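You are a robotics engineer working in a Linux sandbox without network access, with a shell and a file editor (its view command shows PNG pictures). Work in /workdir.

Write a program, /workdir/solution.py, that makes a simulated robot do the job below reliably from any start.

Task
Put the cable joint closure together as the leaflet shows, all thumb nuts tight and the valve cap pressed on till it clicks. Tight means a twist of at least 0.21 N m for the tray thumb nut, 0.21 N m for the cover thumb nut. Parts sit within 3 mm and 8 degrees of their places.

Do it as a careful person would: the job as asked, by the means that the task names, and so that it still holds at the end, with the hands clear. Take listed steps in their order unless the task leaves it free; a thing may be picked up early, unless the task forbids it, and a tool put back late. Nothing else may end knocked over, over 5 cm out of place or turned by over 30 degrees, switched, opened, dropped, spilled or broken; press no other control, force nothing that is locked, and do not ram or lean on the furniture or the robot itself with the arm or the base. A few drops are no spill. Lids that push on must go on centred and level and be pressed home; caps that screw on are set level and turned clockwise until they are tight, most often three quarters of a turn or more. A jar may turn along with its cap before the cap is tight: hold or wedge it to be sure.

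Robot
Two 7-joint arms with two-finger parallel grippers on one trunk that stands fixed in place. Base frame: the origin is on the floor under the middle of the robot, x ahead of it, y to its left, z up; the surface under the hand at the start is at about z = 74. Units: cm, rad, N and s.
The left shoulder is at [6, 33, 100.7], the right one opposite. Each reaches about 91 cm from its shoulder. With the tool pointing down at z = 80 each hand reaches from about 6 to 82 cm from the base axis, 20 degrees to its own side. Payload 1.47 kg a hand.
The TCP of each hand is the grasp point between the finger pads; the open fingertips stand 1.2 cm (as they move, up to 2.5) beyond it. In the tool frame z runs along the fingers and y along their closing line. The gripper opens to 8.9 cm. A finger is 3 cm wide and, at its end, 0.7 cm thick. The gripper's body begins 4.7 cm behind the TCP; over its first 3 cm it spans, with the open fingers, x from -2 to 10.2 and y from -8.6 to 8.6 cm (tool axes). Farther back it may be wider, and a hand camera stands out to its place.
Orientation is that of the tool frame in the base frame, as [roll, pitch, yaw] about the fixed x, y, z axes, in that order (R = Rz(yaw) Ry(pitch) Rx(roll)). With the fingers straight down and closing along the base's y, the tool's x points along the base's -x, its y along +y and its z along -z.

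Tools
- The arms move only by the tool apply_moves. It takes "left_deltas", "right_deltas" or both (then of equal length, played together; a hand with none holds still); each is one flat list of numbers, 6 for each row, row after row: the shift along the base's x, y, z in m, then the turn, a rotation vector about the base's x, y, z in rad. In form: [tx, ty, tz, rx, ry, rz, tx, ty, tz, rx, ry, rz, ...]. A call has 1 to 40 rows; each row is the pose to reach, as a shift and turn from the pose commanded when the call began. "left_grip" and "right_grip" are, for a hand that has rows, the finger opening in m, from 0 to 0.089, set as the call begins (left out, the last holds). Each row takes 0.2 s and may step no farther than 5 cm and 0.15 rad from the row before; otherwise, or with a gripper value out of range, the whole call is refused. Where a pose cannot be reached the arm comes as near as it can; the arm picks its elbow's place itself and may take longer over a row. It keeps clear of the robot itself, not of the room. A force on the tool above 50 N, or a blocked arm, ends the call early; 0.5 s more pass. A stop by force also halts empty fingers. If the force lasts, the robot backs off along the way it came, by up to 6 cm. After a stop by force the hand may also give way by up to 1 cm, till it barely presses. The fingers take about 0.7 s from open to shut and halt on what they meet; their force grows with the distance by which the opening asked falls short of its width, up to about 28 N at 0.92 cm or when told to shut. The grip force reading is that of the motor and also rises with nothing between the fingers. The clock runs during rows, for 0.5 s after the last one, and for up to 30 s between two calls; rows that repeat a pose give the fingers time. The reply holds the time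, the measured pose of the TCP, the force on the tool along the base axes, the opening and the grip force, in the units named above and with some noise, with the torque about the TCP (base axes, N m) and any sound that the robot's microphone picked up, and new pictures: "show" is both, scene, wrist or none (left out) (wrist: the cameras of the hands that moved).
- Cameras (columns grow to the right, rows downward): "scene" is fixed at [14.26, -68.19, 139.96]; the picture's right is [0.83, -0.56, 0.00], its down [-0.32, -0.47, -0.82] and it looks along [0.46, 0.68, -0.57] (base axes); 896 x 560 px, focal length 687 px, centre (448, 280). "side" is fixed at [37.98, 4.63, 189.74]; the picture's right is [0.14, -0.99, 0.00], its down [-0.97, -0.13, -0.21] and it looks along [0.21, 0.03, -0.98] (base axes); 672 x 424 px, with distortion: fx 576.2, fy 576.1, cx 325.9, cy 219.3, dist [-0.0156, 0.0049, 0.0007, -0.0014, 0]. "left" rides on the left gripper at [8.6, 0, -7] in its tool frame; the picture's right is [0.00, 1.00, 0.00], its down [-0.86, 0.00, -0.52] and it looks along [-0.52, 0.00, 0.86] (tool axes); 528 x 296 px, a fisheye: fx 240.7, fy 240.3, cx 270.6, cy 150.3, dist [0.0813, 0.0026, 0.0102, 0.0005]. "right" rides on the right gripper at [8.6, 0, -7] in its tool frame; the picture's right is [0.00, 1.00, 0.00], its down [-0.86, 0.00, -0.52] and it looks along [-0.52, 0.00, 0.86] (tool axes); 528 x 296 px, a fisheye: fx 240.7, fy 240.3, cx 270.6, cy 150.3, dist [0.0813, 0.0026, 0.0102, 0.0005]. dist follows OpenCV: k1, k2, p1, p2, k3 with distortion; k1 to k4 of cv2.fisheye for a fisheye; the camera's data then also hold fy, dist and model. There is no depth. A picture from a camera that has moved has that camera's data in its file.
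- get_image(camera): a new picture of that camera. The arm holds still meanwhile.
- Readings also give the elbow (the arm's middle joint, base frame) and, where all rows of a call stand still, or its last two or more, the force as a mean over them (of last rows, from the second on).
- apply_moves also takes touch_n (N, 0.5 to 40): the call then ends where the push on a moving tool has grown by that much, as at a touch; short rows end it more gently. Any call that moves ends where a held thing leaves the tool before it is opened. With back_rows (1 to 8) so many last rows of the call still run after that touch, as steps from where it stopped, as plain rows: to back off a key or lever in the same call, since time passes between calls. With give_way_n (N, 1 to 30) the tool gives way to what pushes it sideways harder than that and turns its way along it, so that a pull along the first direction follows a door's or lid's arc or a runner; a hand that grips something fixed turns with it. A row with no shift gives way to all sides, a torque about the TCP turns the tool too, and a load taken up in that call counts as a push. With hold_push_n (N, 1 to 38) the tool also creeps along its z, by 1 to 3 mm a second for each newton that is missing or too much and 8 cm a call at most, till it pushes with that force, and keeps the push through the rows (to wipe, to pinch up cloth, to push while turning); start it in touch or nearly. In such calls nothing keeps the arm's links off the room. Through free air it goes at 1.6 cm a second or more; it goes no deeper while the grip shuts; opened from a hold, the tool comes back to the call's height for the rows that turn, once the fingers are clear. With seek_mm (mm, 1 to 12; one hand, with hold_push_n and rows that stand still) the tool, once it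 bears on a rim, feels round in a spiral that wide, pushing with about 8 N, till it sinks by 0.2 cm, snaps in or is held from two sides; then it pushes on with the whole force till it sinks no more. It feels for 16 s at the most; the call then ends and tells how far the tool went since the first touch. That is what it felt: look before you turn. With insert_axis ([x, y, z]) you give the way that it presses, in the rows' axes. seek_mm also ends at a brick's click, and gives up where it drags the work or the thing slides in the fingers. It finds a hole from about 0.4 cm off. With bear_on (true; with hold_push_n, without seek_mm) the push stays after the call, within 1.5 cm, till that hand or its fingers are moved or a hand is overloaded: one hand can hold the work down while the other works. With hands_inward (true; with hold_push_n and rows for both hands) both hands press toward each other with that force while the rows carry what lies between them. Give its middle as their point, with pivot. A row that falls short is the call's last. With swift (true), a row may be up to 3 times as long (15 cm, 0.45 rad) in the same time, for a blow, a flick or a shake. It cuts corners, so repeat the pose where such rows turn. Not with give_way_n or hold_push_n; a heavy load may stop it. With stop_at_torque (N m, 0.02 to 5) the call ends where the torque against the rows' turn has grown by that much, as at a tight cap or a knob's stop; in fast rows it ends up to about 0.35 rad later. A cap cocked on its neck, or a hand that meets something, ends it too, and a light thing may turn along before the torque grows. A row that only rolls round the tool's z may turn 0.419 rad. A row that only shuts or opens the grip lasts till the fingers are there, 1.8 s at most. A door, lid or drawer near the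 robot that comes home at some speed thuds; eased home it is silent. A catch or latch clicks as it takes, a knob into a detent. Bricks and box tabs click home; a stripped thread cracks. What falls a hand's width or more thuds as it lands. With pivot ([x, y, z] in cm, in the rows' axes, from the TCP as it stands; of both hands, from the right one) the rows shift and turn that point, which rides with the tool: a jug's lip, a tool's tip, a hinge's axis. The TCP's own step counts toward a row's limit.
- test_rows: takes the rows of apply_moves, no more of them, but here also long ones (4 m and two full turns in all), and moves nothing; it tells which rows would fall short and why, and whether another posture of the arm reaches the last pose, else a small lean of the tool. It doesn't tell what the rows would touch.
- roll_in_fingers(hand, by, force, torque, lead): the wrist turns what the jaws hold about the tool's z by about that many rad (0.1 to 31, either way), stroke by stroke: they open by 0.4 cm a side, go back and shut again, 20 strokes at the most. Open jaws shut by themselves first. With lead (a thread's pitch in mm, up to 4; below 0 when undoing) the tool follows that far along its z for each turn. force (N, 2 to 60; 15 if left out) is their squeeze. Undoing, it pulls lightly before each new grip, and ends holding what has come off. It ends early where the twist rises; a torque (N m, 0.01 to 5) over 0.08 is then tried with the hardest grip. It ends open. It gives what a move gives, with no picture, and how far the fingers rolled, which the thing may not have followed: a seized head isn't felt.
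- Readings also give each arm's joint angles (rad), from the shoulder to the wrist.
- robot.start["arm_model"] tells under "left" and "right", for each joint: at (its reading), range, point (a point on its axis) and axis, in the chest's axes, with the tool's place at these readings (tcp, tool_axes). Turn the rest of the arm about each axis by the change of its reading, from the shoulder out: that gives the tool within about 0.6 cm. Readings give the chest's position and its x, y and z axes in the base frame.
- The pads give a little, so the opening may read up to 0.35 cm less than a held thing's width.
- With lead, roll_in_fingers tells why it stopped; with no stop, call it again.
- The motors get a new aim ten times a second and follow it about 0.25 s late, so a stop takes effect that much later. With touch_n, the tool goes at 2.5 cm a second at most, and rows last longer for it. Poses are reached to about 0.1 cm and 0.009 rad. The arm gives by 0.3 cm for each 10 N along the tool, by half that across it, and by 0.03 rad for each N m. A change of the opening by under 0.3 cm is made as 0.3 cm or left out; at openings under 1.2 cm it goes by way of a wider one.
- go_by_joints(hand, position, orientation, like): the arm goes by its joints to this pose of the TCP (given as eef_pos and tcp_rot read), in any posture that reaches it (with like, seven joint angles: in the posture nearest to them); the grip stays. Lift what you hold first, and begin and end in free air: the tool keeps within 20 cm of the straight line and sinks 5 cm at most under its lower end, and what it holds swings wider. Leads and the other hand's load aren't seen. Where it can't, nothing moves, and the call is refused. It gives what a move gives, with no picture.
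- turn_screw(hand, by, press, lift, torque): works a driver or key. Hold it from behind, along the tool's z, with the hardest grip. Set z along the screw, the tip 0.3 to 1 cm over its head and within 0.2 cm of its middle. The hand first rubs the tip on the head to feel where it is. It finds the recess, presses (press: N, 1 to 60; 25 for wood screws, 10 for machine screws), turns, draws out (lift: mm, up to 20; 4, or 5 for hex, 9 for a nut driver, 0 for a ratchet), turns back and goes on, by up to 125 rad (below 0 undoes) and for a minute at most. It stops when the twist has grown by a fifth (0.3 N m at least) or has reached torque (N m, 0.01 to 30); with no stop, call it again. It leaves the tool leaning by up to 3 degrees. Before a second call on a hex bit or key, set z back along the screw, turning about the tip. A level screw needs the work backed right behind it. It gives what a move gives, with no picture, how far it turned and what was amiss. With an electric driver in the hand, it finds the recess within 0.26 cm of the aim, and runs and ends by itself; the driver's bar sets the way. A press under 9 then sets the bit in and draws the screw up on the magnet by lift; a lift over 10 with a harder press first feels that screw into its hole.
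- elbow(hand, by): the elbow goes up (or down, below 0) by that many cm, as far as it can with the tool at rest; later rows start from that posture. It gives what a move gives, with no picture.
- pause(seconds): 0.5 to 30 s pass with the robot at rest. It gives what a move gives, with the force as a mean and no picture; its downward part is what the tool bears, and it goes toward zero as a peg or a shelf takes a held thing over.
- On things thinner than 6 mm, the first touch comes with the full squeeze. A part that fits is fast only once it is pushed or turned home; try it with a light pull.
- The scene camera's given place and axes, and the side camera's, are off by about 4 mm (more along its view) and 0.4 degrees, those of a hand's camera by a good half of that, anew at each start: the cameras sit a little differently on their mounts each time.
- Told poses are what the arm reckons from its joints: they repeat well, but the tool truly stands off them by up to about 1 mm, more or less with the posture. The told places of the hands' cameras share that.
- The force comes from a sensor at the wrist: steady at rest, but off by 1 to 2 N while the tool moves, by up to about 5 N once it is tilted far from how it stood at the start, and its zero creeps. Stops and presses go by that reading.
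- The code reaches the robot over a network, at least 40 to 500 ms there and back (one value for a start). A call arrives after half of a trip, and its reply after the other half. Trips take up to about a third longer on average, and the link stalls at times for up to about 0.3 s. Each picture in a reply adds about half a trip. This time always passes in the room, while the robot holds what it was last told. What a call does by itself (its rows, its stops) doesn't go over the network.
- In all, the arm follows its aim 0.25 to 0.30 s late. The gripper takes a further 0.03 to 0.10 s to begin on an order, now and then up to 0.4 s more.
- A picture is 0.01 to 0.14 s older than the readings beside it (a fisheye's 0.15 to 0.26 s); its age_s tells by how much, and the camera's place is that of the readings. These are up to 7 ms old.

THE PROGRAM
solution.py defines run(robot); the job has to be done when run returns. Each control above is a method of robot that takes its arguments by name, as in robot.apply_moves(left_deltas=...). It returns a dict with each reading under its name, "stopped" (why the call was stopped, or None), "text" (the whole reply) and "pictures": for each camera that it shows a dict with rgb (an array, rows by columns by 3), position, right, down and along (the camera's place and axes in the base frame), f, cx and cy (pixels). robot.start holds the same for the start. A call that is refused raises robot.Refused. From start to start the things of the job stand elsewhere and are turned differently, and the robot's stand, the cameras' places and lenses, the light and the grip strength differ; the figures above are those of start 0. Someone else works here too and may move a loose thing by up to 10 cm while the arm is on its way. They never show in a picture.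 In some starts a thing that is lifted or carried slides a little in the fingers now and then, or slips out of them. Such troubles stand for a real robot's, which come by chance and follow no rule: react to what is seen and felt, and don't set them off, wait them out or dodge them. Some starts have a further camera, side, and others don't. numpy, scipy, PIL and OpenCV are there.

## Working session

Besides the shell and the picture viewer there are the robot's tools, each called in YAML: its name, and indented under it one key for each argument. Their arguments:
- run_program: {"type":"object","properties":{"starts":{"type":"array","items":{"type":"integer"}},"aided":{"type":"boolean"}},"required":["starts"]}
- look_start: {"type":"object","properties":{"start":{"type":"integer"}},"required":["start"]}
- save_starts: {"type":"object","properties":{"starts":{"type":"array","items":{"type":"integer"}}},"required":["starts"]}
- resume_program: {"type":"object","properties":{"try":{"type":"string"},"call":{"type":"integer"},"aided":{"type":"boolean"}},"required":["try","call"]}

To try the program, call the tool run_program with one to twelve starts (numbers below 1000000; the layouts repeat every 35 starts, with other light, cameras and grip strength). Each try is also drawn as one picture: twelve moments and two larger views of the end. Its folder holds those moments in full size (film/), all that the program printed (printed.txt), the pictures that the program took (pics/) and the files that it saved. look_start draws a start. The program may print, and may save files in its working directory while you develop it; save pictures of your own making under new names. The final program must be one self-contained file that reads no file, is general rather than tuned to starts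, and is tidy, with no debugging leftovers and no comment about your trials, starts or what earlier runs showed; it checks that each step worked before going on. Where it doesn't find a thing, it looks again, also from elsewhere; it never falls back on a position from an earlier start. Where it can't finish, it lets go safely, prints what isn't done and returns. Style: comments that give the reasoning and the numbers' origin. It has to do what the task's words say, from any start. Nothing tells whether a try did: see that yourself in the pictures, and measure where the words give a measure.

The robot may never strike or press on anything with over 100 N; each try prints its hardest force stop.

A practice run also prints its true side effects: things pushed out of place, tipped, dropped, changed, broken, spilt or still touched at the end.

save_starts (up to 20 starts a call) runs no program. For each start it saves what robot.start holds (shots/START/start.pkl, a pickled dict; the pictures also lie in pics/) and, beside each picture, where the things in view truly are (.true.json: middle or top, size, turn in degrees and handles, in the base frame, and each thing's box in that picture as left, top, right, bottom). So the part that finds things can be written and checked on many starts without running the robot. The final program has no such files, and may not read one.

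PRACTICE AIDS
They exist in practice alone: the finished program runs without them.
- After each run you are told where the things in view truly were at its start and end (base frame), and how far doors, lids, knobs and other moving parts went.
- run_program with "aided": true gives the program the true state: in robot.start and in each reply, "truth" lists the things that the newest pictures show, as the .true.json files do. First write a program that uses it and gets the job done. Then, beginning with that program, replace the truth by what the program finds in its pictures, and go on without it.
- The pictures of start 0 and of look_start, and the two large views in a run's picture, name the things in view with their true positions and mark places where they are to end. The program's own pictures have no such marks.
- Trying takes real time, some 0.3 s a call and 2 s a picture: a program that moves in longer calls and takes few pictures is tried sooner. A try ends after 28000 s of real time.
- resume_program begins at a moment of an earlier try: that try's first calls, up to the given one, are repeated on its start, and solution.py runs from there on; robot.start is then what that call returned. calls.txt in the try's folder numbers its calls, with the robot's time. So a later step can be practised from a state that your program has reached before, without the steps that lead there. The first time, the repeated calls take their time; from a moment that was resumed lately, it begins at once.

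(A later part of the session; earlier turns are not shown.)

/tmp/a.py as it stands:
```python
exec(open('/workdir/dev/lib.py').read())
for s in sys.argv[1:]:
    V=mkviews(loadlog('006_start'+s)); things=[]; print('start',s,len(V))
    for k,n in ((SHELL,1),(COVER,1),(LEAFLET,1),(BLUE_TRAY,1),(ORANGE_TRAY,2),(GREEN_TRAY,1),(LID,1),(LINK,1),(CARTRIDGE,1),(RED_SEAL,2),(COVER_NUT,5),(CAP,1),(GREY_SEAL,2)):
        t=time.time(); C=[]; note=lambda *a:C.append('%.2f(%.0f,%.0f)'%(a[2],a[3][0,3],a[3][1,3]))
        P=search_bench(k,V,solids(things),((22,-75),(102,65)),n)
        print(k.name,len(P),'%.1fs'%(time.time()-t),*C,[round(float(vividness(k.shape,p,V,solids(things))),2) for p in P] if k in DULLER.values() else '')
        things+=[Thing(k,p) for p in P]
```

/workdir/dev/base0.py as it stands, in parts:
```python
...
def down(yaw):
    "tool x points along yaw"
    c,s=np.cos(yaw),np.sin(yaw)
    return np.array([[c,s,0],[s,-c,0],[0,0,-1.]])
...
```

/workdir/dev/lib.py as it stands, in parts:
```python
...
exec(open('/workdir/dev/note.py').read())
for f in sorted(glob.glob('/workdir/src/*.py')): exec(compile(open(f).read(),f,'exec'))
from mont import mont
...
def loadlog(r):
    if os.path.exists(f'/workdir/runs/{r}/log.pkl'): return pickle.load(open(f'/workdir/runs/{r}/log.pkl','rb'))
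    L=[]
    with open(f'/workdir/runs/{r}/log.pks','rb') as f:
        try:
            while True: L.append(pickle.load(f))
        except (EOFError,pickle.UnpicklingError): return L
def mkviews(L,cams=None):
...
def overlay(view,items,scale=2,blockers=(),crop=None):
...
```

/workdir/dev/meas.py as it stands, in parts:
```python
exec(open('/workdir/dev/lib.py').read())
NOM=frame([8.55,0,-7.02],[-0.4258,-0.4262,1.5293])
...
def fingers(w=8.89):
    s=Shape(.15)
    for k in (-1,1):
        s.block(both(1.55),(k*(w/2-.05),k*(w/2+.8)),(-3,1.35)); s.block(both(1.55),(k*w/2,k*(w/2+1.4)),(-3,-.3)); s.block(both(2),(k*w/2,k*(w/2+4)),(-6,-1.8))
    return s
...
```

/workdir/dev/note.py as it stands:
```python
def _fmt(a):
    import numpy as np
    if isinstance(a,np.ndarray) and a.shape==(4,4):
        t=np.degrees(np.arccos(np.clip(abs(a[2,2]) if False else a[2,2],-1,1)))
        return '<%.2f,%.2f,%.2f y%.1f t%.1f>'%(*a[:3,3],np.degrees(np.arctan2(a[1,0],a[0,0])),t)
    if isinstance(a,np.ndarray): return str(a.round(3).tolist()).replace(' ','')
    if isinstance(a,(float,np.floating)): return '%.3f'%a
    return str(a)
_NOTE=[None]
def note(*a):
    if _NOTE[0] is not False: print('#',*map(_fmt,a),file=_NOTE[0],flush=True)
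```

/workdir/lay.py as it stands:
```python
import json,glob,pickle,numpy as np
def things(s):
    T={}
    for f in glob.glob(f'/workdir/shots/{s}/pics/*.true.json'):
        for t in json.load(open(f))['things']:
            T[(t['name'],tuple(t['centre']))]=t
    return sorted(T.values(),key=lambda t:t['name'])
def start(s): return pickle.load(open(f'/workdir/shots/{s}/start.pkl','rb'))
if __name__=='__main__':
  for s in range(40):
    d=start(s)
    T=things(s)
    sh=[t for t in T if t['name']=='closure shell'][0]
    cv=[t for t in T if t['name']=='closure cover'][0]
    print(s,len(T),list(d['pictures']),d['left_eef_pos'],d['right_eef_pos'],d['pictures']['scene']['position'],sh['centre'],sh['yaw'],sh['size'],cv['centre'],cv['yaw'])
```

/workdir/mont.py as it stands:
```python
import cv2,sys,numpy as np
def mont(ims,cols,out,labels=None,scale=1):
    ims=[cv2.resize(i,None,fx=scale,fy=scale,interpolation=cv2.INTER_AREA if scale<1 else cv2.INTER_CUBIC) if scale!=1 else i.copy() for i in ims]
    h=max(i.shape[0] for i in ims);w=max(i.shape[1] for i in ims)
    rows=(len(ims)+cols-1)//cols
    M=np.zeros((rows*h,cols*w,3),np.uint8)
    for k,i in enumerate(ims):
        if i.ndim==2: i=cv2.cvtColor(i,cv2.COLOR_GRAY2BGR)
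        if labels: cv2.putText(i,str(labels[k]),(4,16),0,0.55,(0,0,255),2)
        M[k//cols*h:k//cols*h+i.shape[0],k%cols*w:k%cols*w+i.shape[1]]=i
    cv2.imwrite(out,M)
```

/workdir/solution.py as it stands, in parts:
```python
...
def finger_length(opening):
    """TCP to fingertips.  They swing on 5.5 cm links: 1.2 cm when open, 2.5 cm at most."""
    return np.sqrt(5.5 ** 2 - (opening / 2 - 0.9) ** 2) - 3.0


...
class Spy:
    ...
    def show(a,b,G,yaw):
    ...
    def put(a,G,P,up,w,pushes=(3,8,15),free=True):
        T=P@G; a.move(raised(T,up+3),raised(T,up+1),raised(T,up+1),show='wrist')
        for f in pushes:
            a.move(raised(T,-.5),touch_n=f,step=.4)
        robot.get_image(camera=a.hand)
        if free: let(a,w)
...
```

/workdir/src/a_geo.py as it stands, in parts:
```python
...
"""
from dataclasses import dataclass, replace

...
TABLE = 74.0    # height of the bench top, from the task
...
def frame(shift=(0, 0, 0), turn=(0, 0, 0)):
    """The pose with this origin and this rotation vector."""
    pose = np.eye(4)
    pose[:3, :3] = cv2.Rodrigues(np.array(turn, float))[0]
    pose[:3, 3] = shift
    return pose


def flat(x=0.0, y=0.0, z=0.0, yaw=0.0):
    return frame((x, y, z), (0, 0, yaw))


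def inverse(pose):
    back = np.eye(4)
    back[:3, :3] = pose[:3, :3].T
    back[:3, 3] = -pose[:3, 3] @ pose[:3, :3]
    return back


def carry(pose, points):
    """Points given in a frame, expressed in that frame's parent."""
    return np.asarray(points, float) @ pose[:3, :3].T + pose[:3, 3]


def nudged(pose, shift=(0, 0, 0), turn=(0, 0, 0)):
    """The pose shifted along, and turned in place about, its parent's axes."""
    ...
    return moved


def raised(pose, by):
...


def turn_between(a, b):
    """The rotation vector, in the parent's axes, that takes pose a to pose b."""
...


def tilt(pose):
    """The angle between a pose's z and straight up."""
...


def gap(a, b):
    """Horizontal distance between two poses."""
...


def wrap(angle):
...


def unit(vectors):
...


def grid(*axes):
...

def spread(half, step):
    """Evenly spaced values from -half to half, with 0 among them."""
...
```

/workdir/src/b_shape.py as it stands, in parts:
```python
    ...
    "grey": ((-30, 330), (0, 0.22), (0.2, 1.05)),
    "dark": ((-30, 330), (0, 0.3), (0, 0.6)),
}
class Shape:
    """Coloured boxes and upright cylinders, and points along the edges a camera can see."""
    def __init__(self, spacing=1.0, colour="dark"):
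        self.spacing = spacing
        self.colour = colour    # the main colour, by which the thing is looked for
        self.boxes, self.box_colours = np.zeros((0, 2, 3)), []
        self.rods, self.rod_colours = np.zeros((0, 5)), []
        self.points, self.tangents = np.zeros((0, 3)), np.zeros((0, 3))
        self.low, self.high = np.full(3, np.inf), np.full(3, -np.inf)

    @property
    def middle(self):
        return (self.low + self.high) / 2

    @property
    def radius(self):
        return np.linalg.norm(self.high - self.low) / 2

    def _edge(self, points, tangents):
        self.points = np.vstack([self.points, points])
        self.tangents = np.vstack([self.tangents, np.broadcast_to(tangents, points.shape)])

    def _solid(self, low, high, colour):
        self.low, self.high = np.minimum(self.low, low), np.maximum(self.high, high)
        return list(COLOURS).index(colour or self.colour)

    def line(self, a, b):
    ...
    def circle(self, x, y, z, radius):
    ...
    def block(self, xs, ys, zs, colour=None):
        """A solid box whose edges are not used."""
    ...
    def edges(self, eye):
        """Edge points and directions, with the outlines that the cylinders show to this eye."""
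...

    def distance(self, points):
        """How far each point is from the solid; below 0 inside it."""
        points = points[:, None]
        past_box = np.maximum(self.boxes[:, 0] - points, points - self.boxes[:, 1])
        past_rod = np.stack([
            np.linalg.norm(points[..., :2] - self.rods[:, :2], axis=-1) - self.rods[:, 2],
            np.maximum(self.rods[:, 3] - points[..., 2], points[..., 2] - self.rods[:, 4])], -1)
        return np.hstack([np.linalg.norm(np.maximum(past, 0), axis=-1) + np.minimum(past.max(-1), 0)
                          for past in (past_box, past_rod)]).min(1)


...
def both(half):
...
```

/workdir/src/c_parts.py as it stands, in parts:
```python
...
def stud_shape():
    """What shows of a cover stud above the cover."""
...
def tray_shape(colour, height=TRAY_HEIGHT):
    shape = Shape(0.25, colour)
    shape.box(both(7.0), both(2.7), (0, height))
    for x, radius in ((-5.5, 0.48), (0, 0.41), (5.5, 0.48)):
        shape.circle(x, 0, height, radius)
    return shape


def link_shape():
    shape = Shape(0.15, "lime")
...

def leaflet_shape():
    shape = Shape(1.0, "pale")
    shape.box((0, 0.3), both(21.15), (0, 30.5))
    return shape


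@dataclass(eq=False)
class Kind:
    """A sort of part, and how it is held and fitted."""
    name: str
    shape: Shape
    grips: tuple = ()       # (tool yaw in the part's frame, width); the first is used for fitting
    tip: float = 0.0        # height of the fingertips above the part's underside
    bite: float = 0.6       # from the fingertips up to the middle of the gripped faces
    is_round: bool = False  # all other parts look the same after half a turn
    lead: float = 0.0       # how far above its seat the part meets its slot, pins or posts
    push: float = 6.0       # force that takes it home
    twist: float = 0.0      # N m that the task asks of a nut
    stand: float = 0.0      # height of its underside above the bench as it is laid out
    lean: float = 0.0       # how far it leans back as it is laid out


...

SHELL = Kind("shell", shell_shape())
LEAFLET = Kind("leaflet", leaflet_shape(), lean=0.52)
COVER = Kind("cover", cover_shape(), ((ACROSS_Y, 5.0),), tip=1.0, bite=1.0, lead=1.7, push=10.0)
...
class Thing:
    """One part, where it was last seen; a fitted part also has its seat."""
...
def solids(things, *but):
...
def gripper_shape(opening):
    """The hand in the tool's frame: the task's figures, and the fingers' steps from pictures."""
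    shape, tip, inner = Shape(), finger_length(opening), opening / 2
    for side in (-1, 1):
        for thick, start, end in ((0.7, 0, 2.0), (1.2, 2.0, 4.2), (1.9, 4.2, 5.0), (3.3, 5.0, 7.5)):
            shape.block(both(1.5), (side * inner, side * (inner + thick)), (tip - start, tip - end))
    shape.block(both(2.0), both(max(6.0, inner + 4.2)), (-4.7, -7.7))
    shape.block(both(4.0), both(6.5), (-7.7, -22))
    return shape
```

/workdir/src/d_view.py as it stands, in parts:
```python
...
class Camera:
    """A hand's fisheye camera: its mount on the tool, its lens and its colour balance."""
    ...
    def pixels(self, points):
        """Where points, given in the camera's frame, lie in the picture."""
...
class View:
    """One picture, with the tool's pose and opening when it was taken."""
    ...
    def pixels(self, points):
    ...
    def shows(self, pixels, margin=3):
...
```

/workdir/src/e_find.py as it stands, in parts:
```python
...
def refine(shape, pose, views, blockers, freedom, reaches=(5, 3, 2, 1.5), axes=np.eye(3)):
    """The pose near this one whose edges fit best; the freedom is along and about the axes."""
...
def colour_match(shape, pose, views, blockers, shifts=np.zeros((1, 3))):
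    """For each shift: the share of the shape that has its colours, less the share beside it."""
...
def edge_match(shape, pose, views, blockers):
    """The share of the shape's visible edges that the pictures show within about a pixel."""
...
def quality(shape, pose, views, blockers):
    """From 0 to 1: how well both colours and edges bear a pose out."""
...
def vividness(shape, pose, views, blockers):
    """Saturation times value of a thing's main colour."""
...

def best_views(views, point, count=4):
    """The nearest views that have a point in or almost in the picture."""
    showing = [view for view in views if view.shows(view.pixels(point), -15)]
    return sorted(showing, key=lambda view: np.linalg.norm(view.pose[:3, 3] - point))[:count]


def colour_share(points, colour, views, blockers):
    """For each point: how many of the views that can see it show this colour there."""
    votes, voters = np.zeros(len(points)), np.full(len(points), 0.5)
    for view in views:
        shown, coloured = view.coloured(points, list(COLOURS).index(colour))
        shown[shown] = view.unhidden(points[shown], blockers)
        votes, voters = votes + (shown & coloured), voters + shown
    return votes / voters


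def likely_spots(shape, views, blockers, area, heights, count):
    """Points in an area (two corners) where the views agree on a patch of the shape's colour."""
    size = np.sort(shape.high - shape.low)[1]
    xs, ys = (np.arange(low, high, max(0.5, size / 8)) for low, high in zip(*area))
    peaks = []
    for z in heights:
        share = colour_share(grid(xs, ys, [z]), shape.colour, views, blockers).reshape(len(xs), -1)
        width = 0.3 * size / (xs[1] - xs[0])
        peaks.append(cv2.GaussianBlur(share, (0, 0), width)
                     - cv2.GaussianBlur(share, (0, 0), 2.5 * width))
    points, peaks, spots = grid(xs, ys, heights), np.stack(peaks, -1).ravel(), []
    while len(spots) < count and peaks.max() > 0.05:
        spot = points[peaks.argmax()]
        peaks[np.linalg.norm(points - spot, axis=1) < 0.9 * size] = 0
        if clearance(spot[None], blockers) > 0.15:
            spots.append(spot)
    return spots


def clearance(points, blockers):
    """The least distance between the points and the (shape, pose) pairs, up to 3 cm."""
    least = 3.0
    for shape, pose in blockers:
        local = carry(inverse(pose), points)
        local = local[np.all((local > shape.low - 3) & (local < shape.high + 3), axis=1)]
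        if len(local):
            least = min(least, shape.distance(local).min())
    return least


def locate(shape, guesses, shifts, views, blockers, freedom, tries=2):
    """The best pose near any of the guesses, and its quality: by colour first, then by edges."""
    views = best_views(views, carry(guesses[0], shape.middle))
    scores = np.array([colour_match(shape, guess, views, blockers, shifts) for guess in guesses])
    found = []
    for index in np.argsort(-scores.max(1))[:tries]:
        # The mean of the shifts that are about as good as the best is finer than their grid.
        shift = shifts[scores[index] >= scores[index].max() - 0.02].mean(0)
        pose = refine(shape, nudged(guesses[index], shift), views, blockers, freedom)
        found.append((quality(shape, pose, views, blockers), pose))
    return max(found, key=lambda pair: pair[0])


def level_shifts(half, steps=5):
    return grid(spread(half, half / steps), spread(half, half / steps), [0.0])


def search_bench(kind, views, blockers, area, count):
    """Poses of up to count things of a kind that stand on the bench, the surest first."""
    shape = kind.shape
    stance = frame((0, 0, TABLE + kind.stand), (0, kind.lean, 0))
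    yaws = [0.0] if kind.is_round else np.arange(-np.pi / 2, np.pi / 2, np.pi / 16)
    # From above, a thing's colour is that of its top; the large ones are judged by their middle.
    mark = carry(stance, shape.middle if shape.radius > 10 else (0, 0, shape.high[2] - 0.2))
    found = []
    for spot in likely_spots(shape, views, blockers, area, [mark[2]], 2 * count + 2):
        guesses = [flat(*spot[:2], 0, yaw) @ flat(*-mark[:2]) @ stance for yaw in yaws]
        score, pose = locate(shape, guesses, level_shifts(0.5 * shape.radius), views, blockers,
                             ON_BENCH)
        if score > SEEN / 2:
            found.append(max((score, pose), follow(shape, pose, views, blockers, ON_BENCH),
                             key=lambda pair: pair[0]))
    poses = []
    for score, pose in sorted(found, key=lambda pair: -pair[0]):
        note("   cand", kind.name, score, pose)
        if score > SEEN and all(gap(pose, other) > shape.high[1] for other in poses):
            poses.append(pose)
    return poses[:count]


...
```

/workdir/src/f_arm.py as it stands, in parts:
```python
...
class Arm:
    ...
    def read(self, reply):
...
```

View /workdir/v/a.png

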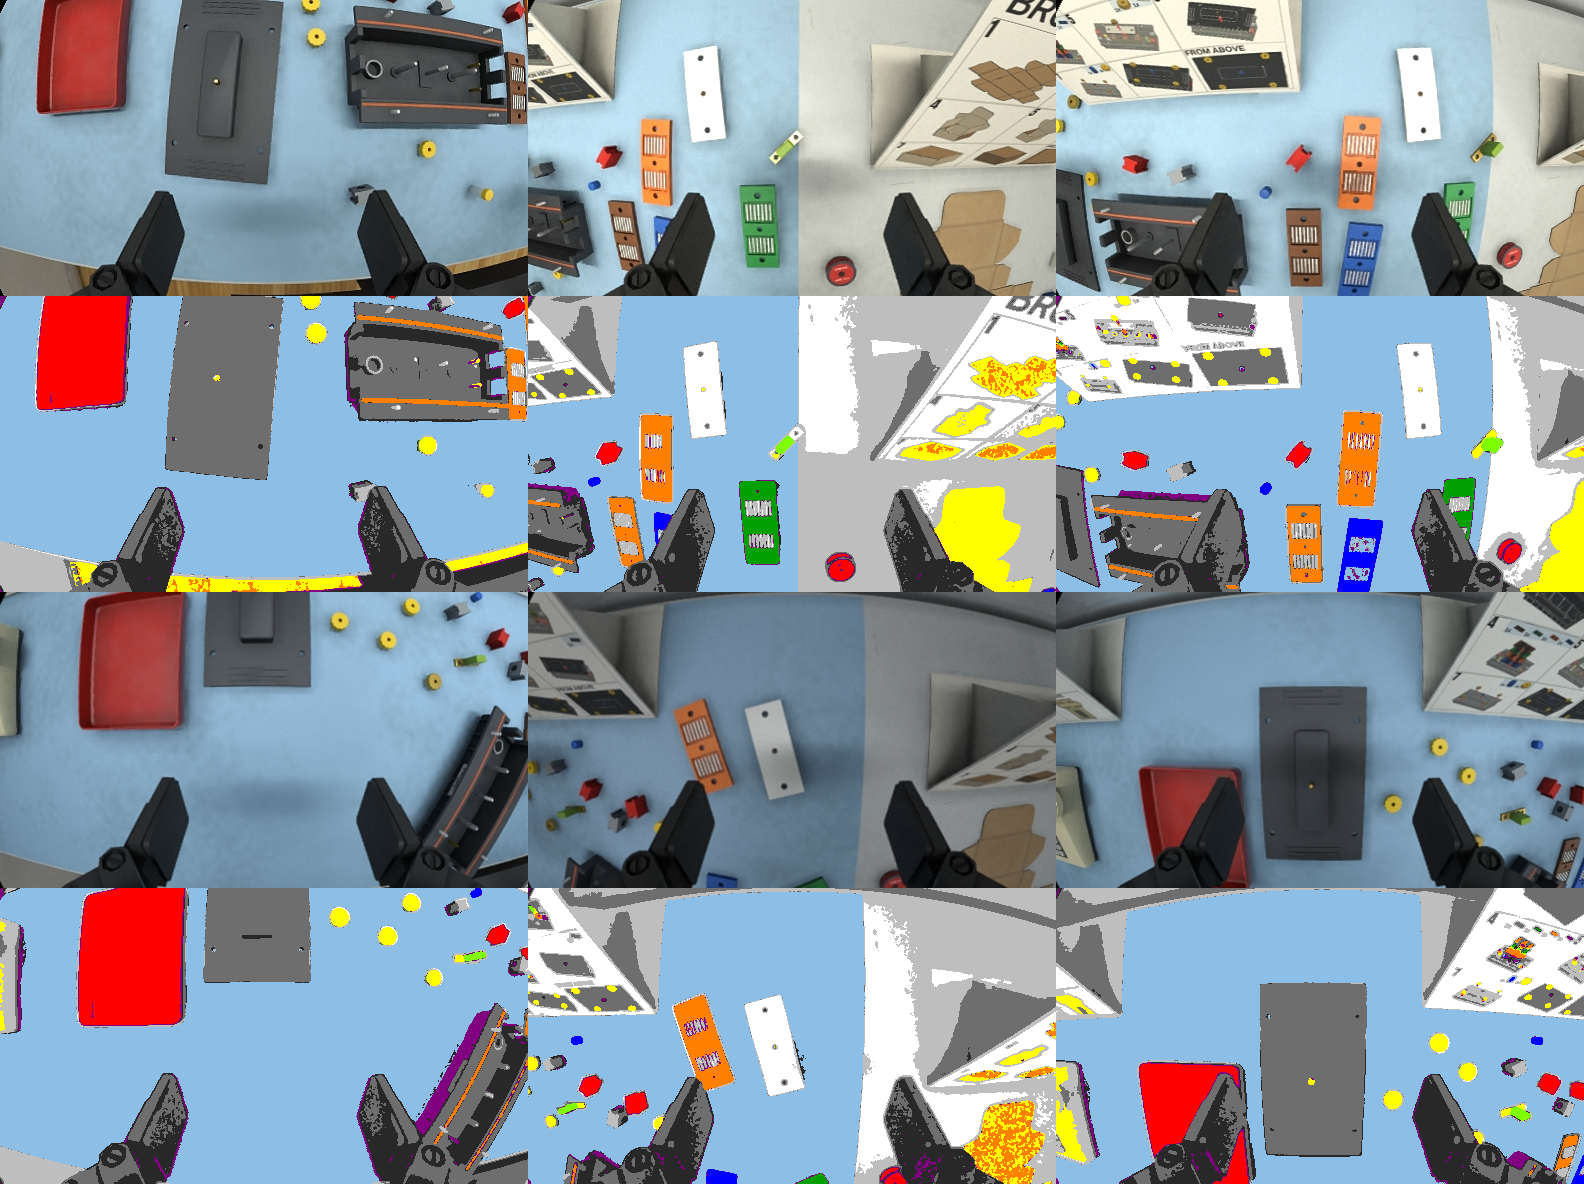

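```bash
cd /workdir && cat > dev/ed.py <<'E'
import glob
def sub(a,b,n=1):
    hits=[f for f in glob.glob('/workdir/src/*.py') if a in open(f).read()]
    c=sum(open(f).read().count(a) for f in hits)
    if c==0 or (n and c!=n): print('!! EDIT FAILED',c,a[:70].replace('\n','|')); return
    for f in hits:
        s=open(f).read().replace(a,b); open(f,'w').write(s)
def between(a,z,b):
    """replace from a up to (not including) z"""
    hits=[f for f in glob.glob('/workdir/src/*.py') if a in open(f).read()]
    if len(hits)!=1: print('!! EDIT FAILED',len(hits),a[:70]); return
    s=open(hits[0]).read(); i=s.index(a); j=s.index(z,i+len(a)) if z else len(s); open(hits[0],'w').write(s[:i]+b+s[j:])
E
python3 - <<'E'
exec(open('/workdir/dev/ed.py').read())
between('def leaflet_shape','@dataclass','''def leaflet_shape():
    """A board that leans back by 30 degrees from the origin, as a flight of steps, and its base."""
    shape = Shape(1.0, "colourless")
    shape.block((0, 20), both(21.15), (0, 0.1))
    for share in np.arange(1, 13) / 12:
        shape.block((15.25 * share, 15.4), both(21.1), (0, 26.4 * share - 0.1))
    shape.line((0, -21.15, 0.2), (0, 21.15, 0.2))
    for y in both(21.15):
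        shape.line((0, y, 0.2), (15.25, y, 26.5))
        shape.line((0, y, 0.1), (20, y, 0.1))
    return shape


''')
sub('''    lean: float = 0.0       # how far it leans back as it is laid out
''','')
sub(', lean=0.52','')
sub('stance = frame((0, 0, TABLE + kind.stand), (0, kind.lean, 0))','stance = flat(z=TABLE + kind.stand)')
sub('''    "dark": (''','''    "colourless": ((-30, 330), (0, 0.19), (0, 9)),
    "any": ((-30, 330), (0, 1), (0, 9)),
    "dark": (''')
sub('''        shape.circle(x, 0, height, radius)
''','''        shape.circle(x, 0, height, radius)
    if height == TRAY_HEIGHT:
        for side in (-1, 1):                                                    # striped pockets
            shape.block((side * 1.0, side * 4.6), both(2.1), (0.5, height + 0.001), "any")
''')
sub('size = np.sort(shape.high - shape.low)[1]','size = np.sqrt(np.prod((shape.high - shape.low)[:2]))')
sub('< 0.9 * size] = 0','< 0.7 * size] = 0')
sub('level_shifts(0.5 * shape.radius)','level_shifts(0.6 * shape.radius, 7)')
E
sed -i 's/((22,-75),(102,65))/((26,-72),(100,62))/' /tmp/a.py; python3 /tmp/a.py 0 20 3 5 8 14 | cut -c1-150
```

```text
start 0 10
shell 1 2.3s 0.80(59,13) 0.53(59,15) 0.34(98,-1) 0.28(56,43) 
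cover 1 1.4s 0.75(56,45) 0.35(92,4) 0.32(59,13) 
leaflet 1 1.4s 0.79(83,11) 0.31(70,28) 0.29(80,-64) 0.29(64,-66) 
blue tray 1 1.3s 0.88(56,-19) 0.88(56,-19) 0.58(51,-19) 
orange tray 2 2.0s 0.84(59,-11) 0.80(73,-19) 0.80(73,-19) 0.58(53,-11) 0.45(83,-72) 0.28(31,-76) [0.26, 0.71]
green tray 1 1.1s 0.87(62,-36) 0.87(62,-36) 0.56(57,-36) 
tray lid 1 1.3s 0.76(83,-28) 0.40(92,-45) 0.39(85,-45) 0.25(68,-59) 
earth link 1 1.4s 0.63(75,-40) 0.62(75,-40) 0.62(75,-40) 
cartridge 1 0.5s 0.60(39,1) 0.33(26,1) 0.33(26,1) 0.32(25,-12) 
blanking seal 2 2.7s 0.75(74,-10) 0.74(72,19) 0.50(55,-48) 0.40(74,62) 0.40(74,62) 0.39(55,62) 
cover thumb nut 5 1.6s 0.79(47,13) 0.76(80,42) 0.76(63,31) 0.69(69,32) 0.69(84,36) 0.43(74,-40) 0.43(80,-70) 0.40(65,-68) 0.38(74,-65) 0.38(58,-61) 0.
valve cap 1 0.6s 0.87(68,-5) 0.50(50,-20) 0.47(62,-22) 0.46(56,-21) 
cable seal 2 2.5s 0.68(71,9) 0.64(40,24) 0.51(85,7) 0.50(84,-8) 0.49(84,11) 0.48(85,-2) 
start 20 10
shell 1 2.1s 0.78(37,1) 0.66(36,2) 0.34(69,39) 0.26(77,-79) 
cover 1 1.2s 0.82(69,40) 0.30(78,-80) 0.28(37,2) 
leaflet 1 1.1s 0.78(79,2) 0.28(70,-49) 0.26(66,-70) 
blue tray 1 1.3s 0.91(44,-28) 0.91(44,-28) 0.62(39,-27) 0.23(73,-1) 
orange tray 2 2.0s 0.86(74,-27) 0.86(74,-27) 0.85(46,-17) 0.84(46,-17) 0.43(37,-68) 0.39(32,-64) [0.82, 0.25]
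green tray 1 1.1s 0.88(46,-41) 0.87(46,-41) 0.49(49,-46) 
tray lid 1 1.2s 0.88(74,-38) 0.26(74,-54) 0.25(70,-54) 
earth link 1 1.0s 0.73(61,3) 0.73(61,3) 0.73(61,3) 
cartridge 1 0.5s 0.71(62,-21) 0.45(69,-69) 0.44(69,-69) 0.26(34,-57) 
blanking seal 2 2.6s 0.82(64,-15) 0.79(66,-4) 0.79(66,-4) 0.52(50,-58) 0.39(69,52) 0.37(51,52) 
cover thumb nut 5 1.5s 0.83(74,21) 0.79(63,20) 0.78(69,15) 0.78(65,28) 0.75(57,11) 0.54(80,-15) 0.39(51,-71) 0.36(31,-62) 0.35(31,-62) 0.35(53,-71) 0.
valve cap 1 0.6s 0.87(74,-1) 0.45(50,-30) 0.40(44,-29) 0.36(39,-29) 
cable seal 2 2.4s 0.66(70,6) 0.64(61,-10) 0.54(81,2) 0.53(80,-12) 0.52(80,-10) 0.50(81,15) 
start 3 10
shell 1 1.9s 0.67(56,6) 0.54(56,3) 0.33(62,38) 0.27(76,-76) 
cover 1 1.3s 0.68(62,39) 0.41(58,7) 0.35(86,-1) 0.27(76,-77) 
leaflet 1 1.0s 0.65(78,5) 0.28(55,-68) 0.28(75,-70) 0.25(76,-47) 
blue tray 1 0.9s 0.64(43,-24) 0.63(43,-24) 
orange tray 2 1.7s 0.72(72,-24) 0.71(72,-24) 0.66(39,-8) 0.66(39,-8) 0.40(26,-74) 0.29(35,-64) [0.78, 0.22]
green tray 1 1.0s 0.67(45,-39) 0.45(40,-41) 0.42(48,-38) 
tray lid 1 1.2s 0.64(71,-38) 0.33(88,-50) 0.27(42,-58) 0.25(42,-54) 
earth link 1 1.1s 0.60(56,-17) 0.60(56,-17) 0.60(56,-17) 
cartridge 1 0.6s 0.55(50,-12) 0.44(69,-64) 0.41(69,-73) 0.35(81,9) 
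blanking seal 2 2.7s 0.65(87,-20) 0.61(44,2) 0.46(50,-54) 0.35(69,58) 0.34(50,58) 0.33(70,59) 
cover thumb nut 5 1.5s 0.80(68,26) 0.76(69,11) 0.72(72,20) 0.65(53,24) 0.62(39,31) 0.40(53,-67) 0.39(53,-67) 0.39(31,-58) 0.38(38,-58) 0.37(61,-73) 0.
valve cap 1 0.6s 0.62(69,-11) 0.48(37,-25) 0.44(37,-21) 0.41(49,-23) 
cable seal 2 2.3s 0.53(35,24) 0.46(80,21) 0.45(80,13) 0.43(80,25) 0.42(41,18) 0.39(80,5) 
start 5 10
shell 1 2.0s 0.76(57,14) 0.30(43,42) 0.28(89,-10) 
cover 1 1.3s 0.80(43,45) 0.41(56,15) 0.31(76,-67) 0.27(90,-10) 
leaflet 1 1.3s 0.66(74,1) 0.65(75,1) 0.53(73,-42) 0.29(69,-63) 
blue tray 1 0.9s 0.74(39,4) 0.74(39,4) 
orange tray 2 1.6s 0.90(59,-38) 0.74(31,-16) 0.62(54,-40) 0.55(62,-37) 0.34(27,-68) 0.32(75,-74) [0.73, 0.22]
green tray 1 1.0s 0.88(54,-28) 0.59(60,-29) 0.58(52,-28) 
tray lid 1 1.1s 0.83(72,-26) 0.37(90,-45) 0.37(90,-45) 0.26(44,-52) 
earth link 1 1.4s 0.71(68,-13) 0.71(68,-13) 0.70(68,-13) 0.70(68,-13) 
cartridge 1 0.4s 0.64(86,-34) 0.50(72,-70) 0.39(68,-61) 
blanking seal 2 2.4s 0.86(69,15) 0.72(39,16) 0.48(49,-48) 0.41(50,62) 0.41(69,62) 0.40(69,62) 
cover thumb nut 5 1.5s 0.86(68,33) 0.82(69,25) 0.78(32,23) 0.74(42,22) 0.73(85,38) 0.38(32,-52) 0.36(38,-52) 0.36(52,-61) 0.36(60,-68) 0.34(71,-67) 0.
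valve cap 1 0.6s 0.65(60,-6) 0.47(37,3) 0.44(43,-1) 0.43(35,10) 
cable seal 2 2.6s 0.72(68,41) 0.68(78,29) 0.60(35,-16) 0.55(29,-16) 0.49(77,-19) 0.48(75,21) 
start 8 10
shell 1 2.0s 0.67(57,12) 0.28(45,43) 0.26(76,-67) 
cover 1 1.5s 0.74(45,45) 0.40(57,12) 0.33(86,4) 0.26(76,-65) 
leaflet 1 1.1s 0.68(78,11) 0.55(76,-42) 0.31(71,-41) 
blue tray 1 1.1s 0.75(56,-20) 0.74(56,-20) 0.50(51,-18) 
orange tray 2 2.0s 0.70(54,-8) 0.70(54,-8) 0.66(83,-18) 0.65(83,-18) 0.38(33,-58) 0.33(74,-76) [0.26, 0.76]
green tray 1 1.0s 0.71(51,-30) 0.70(51,-30) 0.55(46,-29) 
tray lid 1 1.3s 0.70(74,-31) 0.41(77,-71) 0.35(82,-45) 0.28(43,-53) 
earth link 1 1.1s 0.64(55,-39) 0.64(55,-39) 0.64(55,-39) 
cartridge 1 0.5s 0.57(72,7) 0.44(68,-62) 0.41(72,-70) 0.37(80,16) 
blanking seal 2 2.3s 0.67(66,-9) 0.64(39,-6) 0.45(50,-48) 0.38(69,62) 0.38(51,62) 0.37(51,62) 
cover thumb nut 5 1.4s 0.80(61,32) 0.75(73,16) 0.68(43,22) 0.67(40,7) 0.64(87,40) 0.40(61,-68) 0.39(53,-62) 0.38(44,-62) 0.36(71,-67) 0.36(71,-67) 0.3
valve cap 1 0.5s 0.69(62,-26) 0.55(62,-19) 0.51(62,-22) 0.44(49,-20) 
cable seal 2 2.4s 0.65(66,46) 0.57(43,16) 0.50(80,26) 0.49(80,27) 0.46(80,-2) 0.46(80,-8) 
start 14 10
shell 1 2.1s 0.75(61,1) 0.31(60,35) 0.31(98,-11) 0.25(83,-80) 
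cover 1 1.4s 0.75(60,36) 0.35(61,2) 0.33(92,-3) 0.27(84,-81) 
leaflet 0 1.0s 0.43(102,5) 0.38(75,-51) 0.31(100,60) 
blue tray 1 1.4s 0.80(58,-30) 0.52(63,-30) 0.50(52,-29) 
orange tray 2 1.9s 0.74(75,-28) 0.74(75,-28) 0.73(59,-21) 0.39(37,-68) 0.36(38,-68) 0.35(37,-68) [0.77, 0.26]
green tray 1 1.1s 0.78(56,-43) 0.78(57,-43) 0.53(56,-48) 
tray lid 1 1.1s 0.71(80,-38) 0.34(94,-54) 0.31(80,-54) 0.26(47,-59) 
earth link 1 1.1s 0.64(44,-3) 0.58(44,-4) 0.54(44,-4) 
cartridge 1 0.5s 0.61(93,-33) 0.31(25,-1) 0.31(25,-1) 0.28(25,-14) 
blanking seal 2 2.6s 0.67(75,3) 0.67(75,3) 0.65(87,-28) 0.57(55,-58) 0.43(55,53) 0.38(74,53) 
cover thumb nut 5 1.4s 0.69(37,20) 0.68(48,18) 0.68(66,22) 0.63(49,11) 0.63(47,4) 0.39(31,-72) 0.37(49,-71) 0.35(44,-5) 0.35(43,-62) 0.34(57,-71) 0.34
valve cap 1 0.6s 0.68(44,-15) 0.45(52,-27) 0.44(51,-31) 0.40(63,-32) 
cable seal 2 2.1s 0.63(61,18) 0.59(77,16) 0.54(57,-46) 0.24(24,46) 
```

```bash
cd /workdir && cat > /tmp/b.py <<'E'
exec(open('/workdir/dev/lib.py').read())
V=mkviews(loadlog('006_start14')); sh=LEAFLET.shape
print(likely_spots(sh,V,[],((26,-72),(100,62)),[87],4))
P=flat(84,0,74); vs=best_views(V,carry(P,sh.middle)); S=level_shifts(20,7); m=colour_match(sh,P,vs,[],S).reshape(15,15); print(m[:,5:10].T.round(2))
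ims=[overlay(v,[(sh,P)],1) for v in vs]+[v.masks[list(COLOURS).index('colourless')].astype(np.uint8)*255 for v in vs]
mont(ims,len(vs),'v/a.png',scale=.7)
E
python3 /tmp/b.py
```

```text
[array([ 76.901, -64.728,  87.   ]), array([ 62.358, -50.185,  87.   ]), array([98.715, 58.887, 87.   ]), array([87.808, -2.921, 87.   ])]
[[ 0.05 -0.03  0.04  0.14  0.27  0.31  0.46  0.47  0.35  0.27  0.29  0.24  0.3   0.35  0.34]
 [-0.01 -0.06  0.01  0.17  0.21  0.37  0.47  0.56  0.41  0.37  0.32  0.32  0.36  0.3   0.3 ]
 [ 0.02 -0.03  0.06  0.18  0.32  0.5   0.6   0.7   0.5   0.42  0.36  0.33  0.35  0.33  0.25]
 [ 0.04  0.01  0.13  0.28  0.44  0.62  0.71  0.79  0.59  0.47  0.38  0.39  0.39  0.29  0.33]
 [ 0.03  0.03  0.1   0.27  0.41  0.52  0.62  0.66  0.48  0.46  0.41  0.35  0.37  0.32  0.28]]
```

View /workdir/v/a.png

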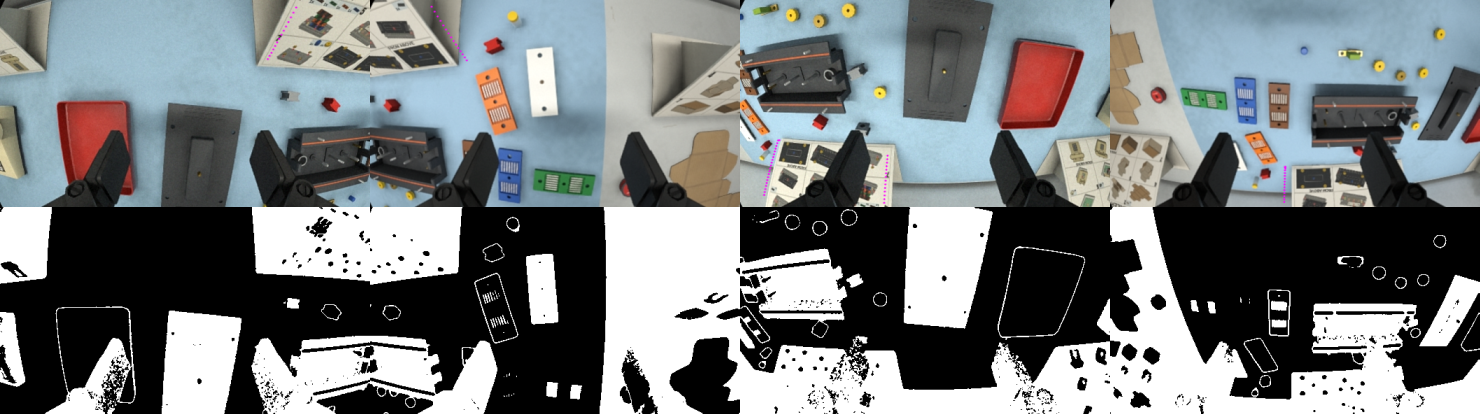

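```bash
cd /workdir && python3 - <<'E'
exec(open('/workdir/dev/ed.py').read())
between('def best_views','def colour_share','''def best_views(views, shape, pose, count=4):
    """The views that show most of a thing, and from nearest."""
    points = carry(pose, shape.points)
    merits = [view.shows(view.pixels(points), -10).mean() / np.linalg.norm(view.eye(pose))
              for view in views]
    return [views[index] for index in np.argsort(merits)[::-1][:count] if merits[index] > 0]


''')
between('def clearance(',None,'''def clearance(points, blockers):
    """The least distance between the points and the (shape, pose) pairs, up to 3 cm."""
    least = 3.0
    for shape, pose in blockers:
        local = carry(inverse(pose), points)
        local = local[shape.box_distance(local) < least]
        if len(local):
            least = min(least, shape.distance(local).min())
    return least


def level_shifts(half, steps=5):
    return grid(*[np.linspace(-half, half, 2 * steps + 1)] * 2, [0.0])


def best_fit(shape, guesses, views, blockers, freedom):
    """Quality and pose of the best of the guesses, once each is fitted to the edges."""
    poses = [refine(shape, guess, views, blockers, freedom) for guess in guesses]
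    scores = [quality(shape, pose, views, blockers) for pose in poses]
    return max(scores), poses[np.argmax(scores)]


def by_colour(shape, guesses, shifts, views, blockers, count):
    """The count guesses whose colours match best, each moved by the shift that suits it."""
    scores = np.array([colour_match(shape, guess, views, blockers, shifts) for guess in guesses])
    # The mean of the shifts that are about as good as the best is finer than their grid.
    return [nudged(guesses[index], shifts[scores[index] >= scores[index].max() - 0.02].mean(0))
            for index in np.argsort(-scores.max(1))[:count]]


def follow(shape, pose, views, blockers, freedom=ON_BENCH):
    """Quality and pose of a thing that should be within about a centimetre of this pose."""
    views = best_views(views, shape, pose)
    turned = [nudged(pose, turn=(0, 0, arc / shape.radius)) for arc in (0, -0.6, 0.6)]
    shifts = level_shifts(0.8 + 0.05 * shape.radius)
    return best_fit(shape, [pose, *by_colour(shape, turned, shifts, views, blockers, 1)],
                    views, blockers, freedom)


def distinct(shape, found, blockers):
    """The poses among (quality, pose) pairs that are believable and in nothing else's place."""
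    poses = []
    for score, pose in sorted(found, key=lambda pair: -pair[0]):
        core = carry(pose, shape.middle + (shape.points - shape.middle) * 0.6)
        note("   cand", shape.colour, score, pose, clearance(core, blockers))
        if score > SEEN and clearance(core, blockers + [(shape, other) for other in poses]) > 0:
            poses.append(pose)
    return poses


def search_bench(kind, views, blockers, area, count):
    """Poses of up to count things of a kind that stand upright on the bench, the surest first."""
    shape, base = kind.shape, TABLE + kind.stand
    yaws = [0.0] if kind.is_round else np.arange(-np.pi / 2, np.pi / 2, np.pi / 16)
    # From above, a thing's colour is that of its top; the large ones are judged by their middle.
    mark = shape.middle if shape.radius > 10 else np.array([0, 0, shape.high[2] - 0.2])
    found = []
    for spot in likely_spots(shape, views, blockers, area, [base + mark[2]], 2 * count + 3):
        guesses = [flat(*spot[:2], base, yaw) @ flat(*-mark[:2]) for yaw in yaws]
        guess, = by_colour(shape, guesses, level_shifts(0.6 * shape.radius, 7),
                           best_views(views, shape, flat(*spot[:2], base)), blockers, 1)
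        found.append(follow(shape, guess, views, blockers))
    return distinct(shape, found, blockers)[:count]


def search_fallen(kind, views, blockers, area):
    """The pose of a thing that may lie any way up, on the bench or on the work; else None."""
    shape, found = kind.shape, []
    # Every way up in steps of 30 degrees.  Spinning a round part about its axis changes nothing.
    ways = [flat(yaw=yaw) @ frame(turn=(0, lean * np.pi / 6, 0)) @ flat(yaw=spin)
            for lean in range(7) for yaw in np.arange(12) * np.pi / (6 if lean % 6 else 12)
            for spin in ([0] if kind.is_round or lean % 6 == 0 else [0, np.pi / 2])]
    shifts = grid(*[spread(0.45 * shape.radius, 0.7)] * 2, (-0.6, 0, 0.6))
    heights = TABLE + np.arange(0.8, 12, 0.8)
    for spot in likely_spots(shape, views, blockers, area, heights, 4):
        guesses = [frame(spot) @ way @ frame(-shape.heart) for way in ways]
        near = best_views(views, shape, guesses[0])
        _, pose = best_fit(shape, by_colour(shape, guesses, shifts, near, blockers, 8),
                           near, blockers, ANYHOW)
        # A seal, nut or cap looks much alike from either end, so try it turned over as well.
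        turned = [pose @ frame(shape.middle, (quarters * np.pi / 2, 0, 0)) @ frame(-shape.middle)
                  for quarters in range(4)]
        found.append(best_fit(shape, turned, near, blockers, ANYHOW))
    poses = distinct(shape, found, blockers)
    return settled(shape, poses[0]) if poses else None


def underside(shape, pose):
    return carry(pose, shape.points)[:, 2].min()


def settled(shape, pose):
    """A pose that nearly lies flat on the bench is made to do so exactly."""
    up = pose[2, :3]
    if abs(up[2]) > 0.97 or (len(shape.boxes) and abs(up).max() > 0.99):
        up = np.round(up)
    elif abs(up[2]) < 0.15:
        up = unit(up * (1, 1, 0))
    middle = frame(shape.middle)
    level = nudged(pose @ middle, turn=np.cross(pose[:3, :3] @ up, (0, 0, 1))) @ inverse(middle)
    above = underside(shape, level) - TABLE
    return raised(level, -above) if abs(above) < 0.3 else pose


''')
sub('''    def _edge(self''','''    @property
    def heart(self):
        """The middle of what has the main colour, if that is one solid; else of the whole."""
        middles = np.vstack([self.boxes.mean(1), np.c_[self.rods[:, :2], self.rods[:, 3:].mean(1)]])
        own = middles[np.array(self.box_colours + self.rod_colours) == list(COLOURS).index(self.colour)]
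        return own[0] if len(own) == 1 else self.middle

    def _edge(self''')
sub('''    def distance(self, points):''','''    def box_distance(self, points):
        """How far each point is from the box around the whole shape; below 0 inside it."""
        past = np.maximum(self.low - points, points - self.high)
        return np.linalg.norm(np.maximum(past, 0), axis=-1) + np.minimum(past.max(-1), 0)

    def distance(self, points):''')
sub('(1.2, 2.0, 4.2), (1.9, 4.2, 5.0), (3.3, 5.0, 7.5)','(1.25, 2.0, 4.5), (2.3, 4.5, 5.1), (3.3, 5.1, 7.5)')
sub('shape.block((0, 20), both(21.15), (0, 0.1))','shape.block((0, 20), both(21.15), (0, 0.1))\n    shape.block((0.6, 15.4), both(21.1), (0, 1.0))')
E
cat > src/f_arm.py <<'E'
# ------------------------------------------------------------------------------------------------
# Arms
# ------------------------------------------------------------------------------------------------

DOWN = frame(turn=(np.pi, 0, 0))    # fingers down, camera on the +x side
WRIST_RANGE = 2.7                   # the last joint stops at 3.05 rad either way
MAX_LEAN = 1.1


class Setback(Exception):
    """Something went wrong that another attempt may mend."""


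class Slipped(Setback):
    """The part is no longer between the fingers."""


def lean_and_yaw(tool):
    """A tool pose as a yaw of the downward tool, then a lean about a level axis."""
    lean = unit(np.array([tool[1, 2], -tool[0, 2], 0])) * (np.pi - tilt(tool))
    upright = frame(turn=-lean) @ tool
    return lean, np.arctan2(upright[1, 0], upright[0, 0])


class Arm:
    """One arm: its latest readings, what it can reach, and straight moves between poses."""

    def __init__(self, robot, hand):
        self.robot, self.hand = robot, hand
        chest = frame(robot.start["chest position"])
        chest[:3, :3] = np.array(robot.start["chest axes"]).T
        self.shoulder = carry(chest, robot.start["arm_model"][hand]["point"][0])
        self.side = np.sign(self.shoulder[1])
        self.read(robot.start)
        self.aim = self.pose    # the commanded pose, from which all rows count
        self.camera = Camera(robot.start["pictures"][hand], self.pose)

    def read(self, reply):
        value = {key[len(self.hand) + 1:]: reply[key] for key in reply if key.startswith(self.hand)}
        self.pose = frame(value["eef_pos"], Rotation.from_euler("xyz", value["tcp_rot"]).as_rotvec())
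        self.opening = value["width"]
        self.force = np.array(value["contact_force"])
        self.torque = np.array(value["wrist_torque"])
        # How far the wrist is wound anticlockwise from having the camera away from the shoulder.
        self.wound = value["joint angles"][6] * self.side
        return reply

    def view(self, reply):
        return View(reply["pictures"][self.hand]["rgb"], self.camera, self.pose, self.opening)

    def bearing(self, tool):
        x, y = tool[:2, 3] - self.shoulder[:2]
        return np.arctan2(y, x)

    def slack(self, tool):
        """How much farther the arm could stretch.

        From the arm model: the wrist lies 24.7 cm behind the TCP and 7.6 cm off the tool's axis,
        and gets 64.9 cm from the shoulder; the last half centimetre is left unused.
        """
        x, y, z = carry(inverse(tool), self.shoulder)
        return 64.4 - np.hypot(z + 24.7, np.hypot(x, y) - 7.6)

    def strain(self, tool):
        """A cost for holding the tool so: 0 is easy, inf impossible."""
        lean, yaw = lean_and_yaw(tool)
        lean, wound, slack = np.linalg.norm(lean), abs(wrap(yaw - self.bearing(tool))), self.slack(tool)
        if slack < 0 or lean > MAX_LEAN or wound > WRIST_RANGE:
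            return np.inf
        across = max(0, -self.side * self.bearing(tool) - 0.6)
        return 2 * lean + 0.02 * wound ** 4 + 0.5 * np.exp(-slack / 2) + across

    def within_reach(self, tool):
        """The pose, leaned outward as far as it takes to get there."""
        axis = np.array([np.sin(self.bearing(tool)), -np.cos(self.bearing(tool)), 0])
        while self.slack(tool) < 0 and tilt(tool) > np.pi - MAX_LEAN:
            tool = nudged(tool, turn=0.02 * axis)
        return tool

    def path(self, waypoints, step, turn_step):
        """Row poses along straight lines; the wrist turns the way that avoids its end stop."""
        here, rows = self.aim, []
        lean, yaw = lean_and_yaw(here)
        unwrapped = self.bearing(here) + self.wound
        yaw = unwrapped + wrap(yaw - unwrapped)
        for there in waypoints:
            new_lean, new_yaw = lean_and_yaw(there)
            nearest = yaw if abs(wrap(new_yaw - yaw)) < 0.3 else self.bearing(there)
            new_yaw = nearest + wrap(new_yaw - nearest)
            shift = there[:3, 3] - here[:3, 3]
            turn = abs(new_yaw - yaw) + np.linalg.norm(new_lean - lean)
            count = max(1, int(np.ceil(max(np.linalg.norm(shift) / step, turn / turn_step))))
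            for t in np.arange(1, count + 1) / count:
                rows.append(frame(here[:3, 3] + t * shift, lean + t * (new_lean - lean))
                            @ flat(yaw=yaw + t * (new_yaw - yaw)) @ DOWN)
            here, lean, yaw = there, new_lean, new_yaw
        return rows

    def play(self, rows, opening=None, **options):
        """Send row poses, 40 to a call, and keep track of the commanded pose."""
        if opening is not None:
            options[self.hand + "_grip"] = float(np.clip(opening, 0, 8.9)) / 100
        for first in range(0, len(rows), 40):
            some = rows[first:first + 40]
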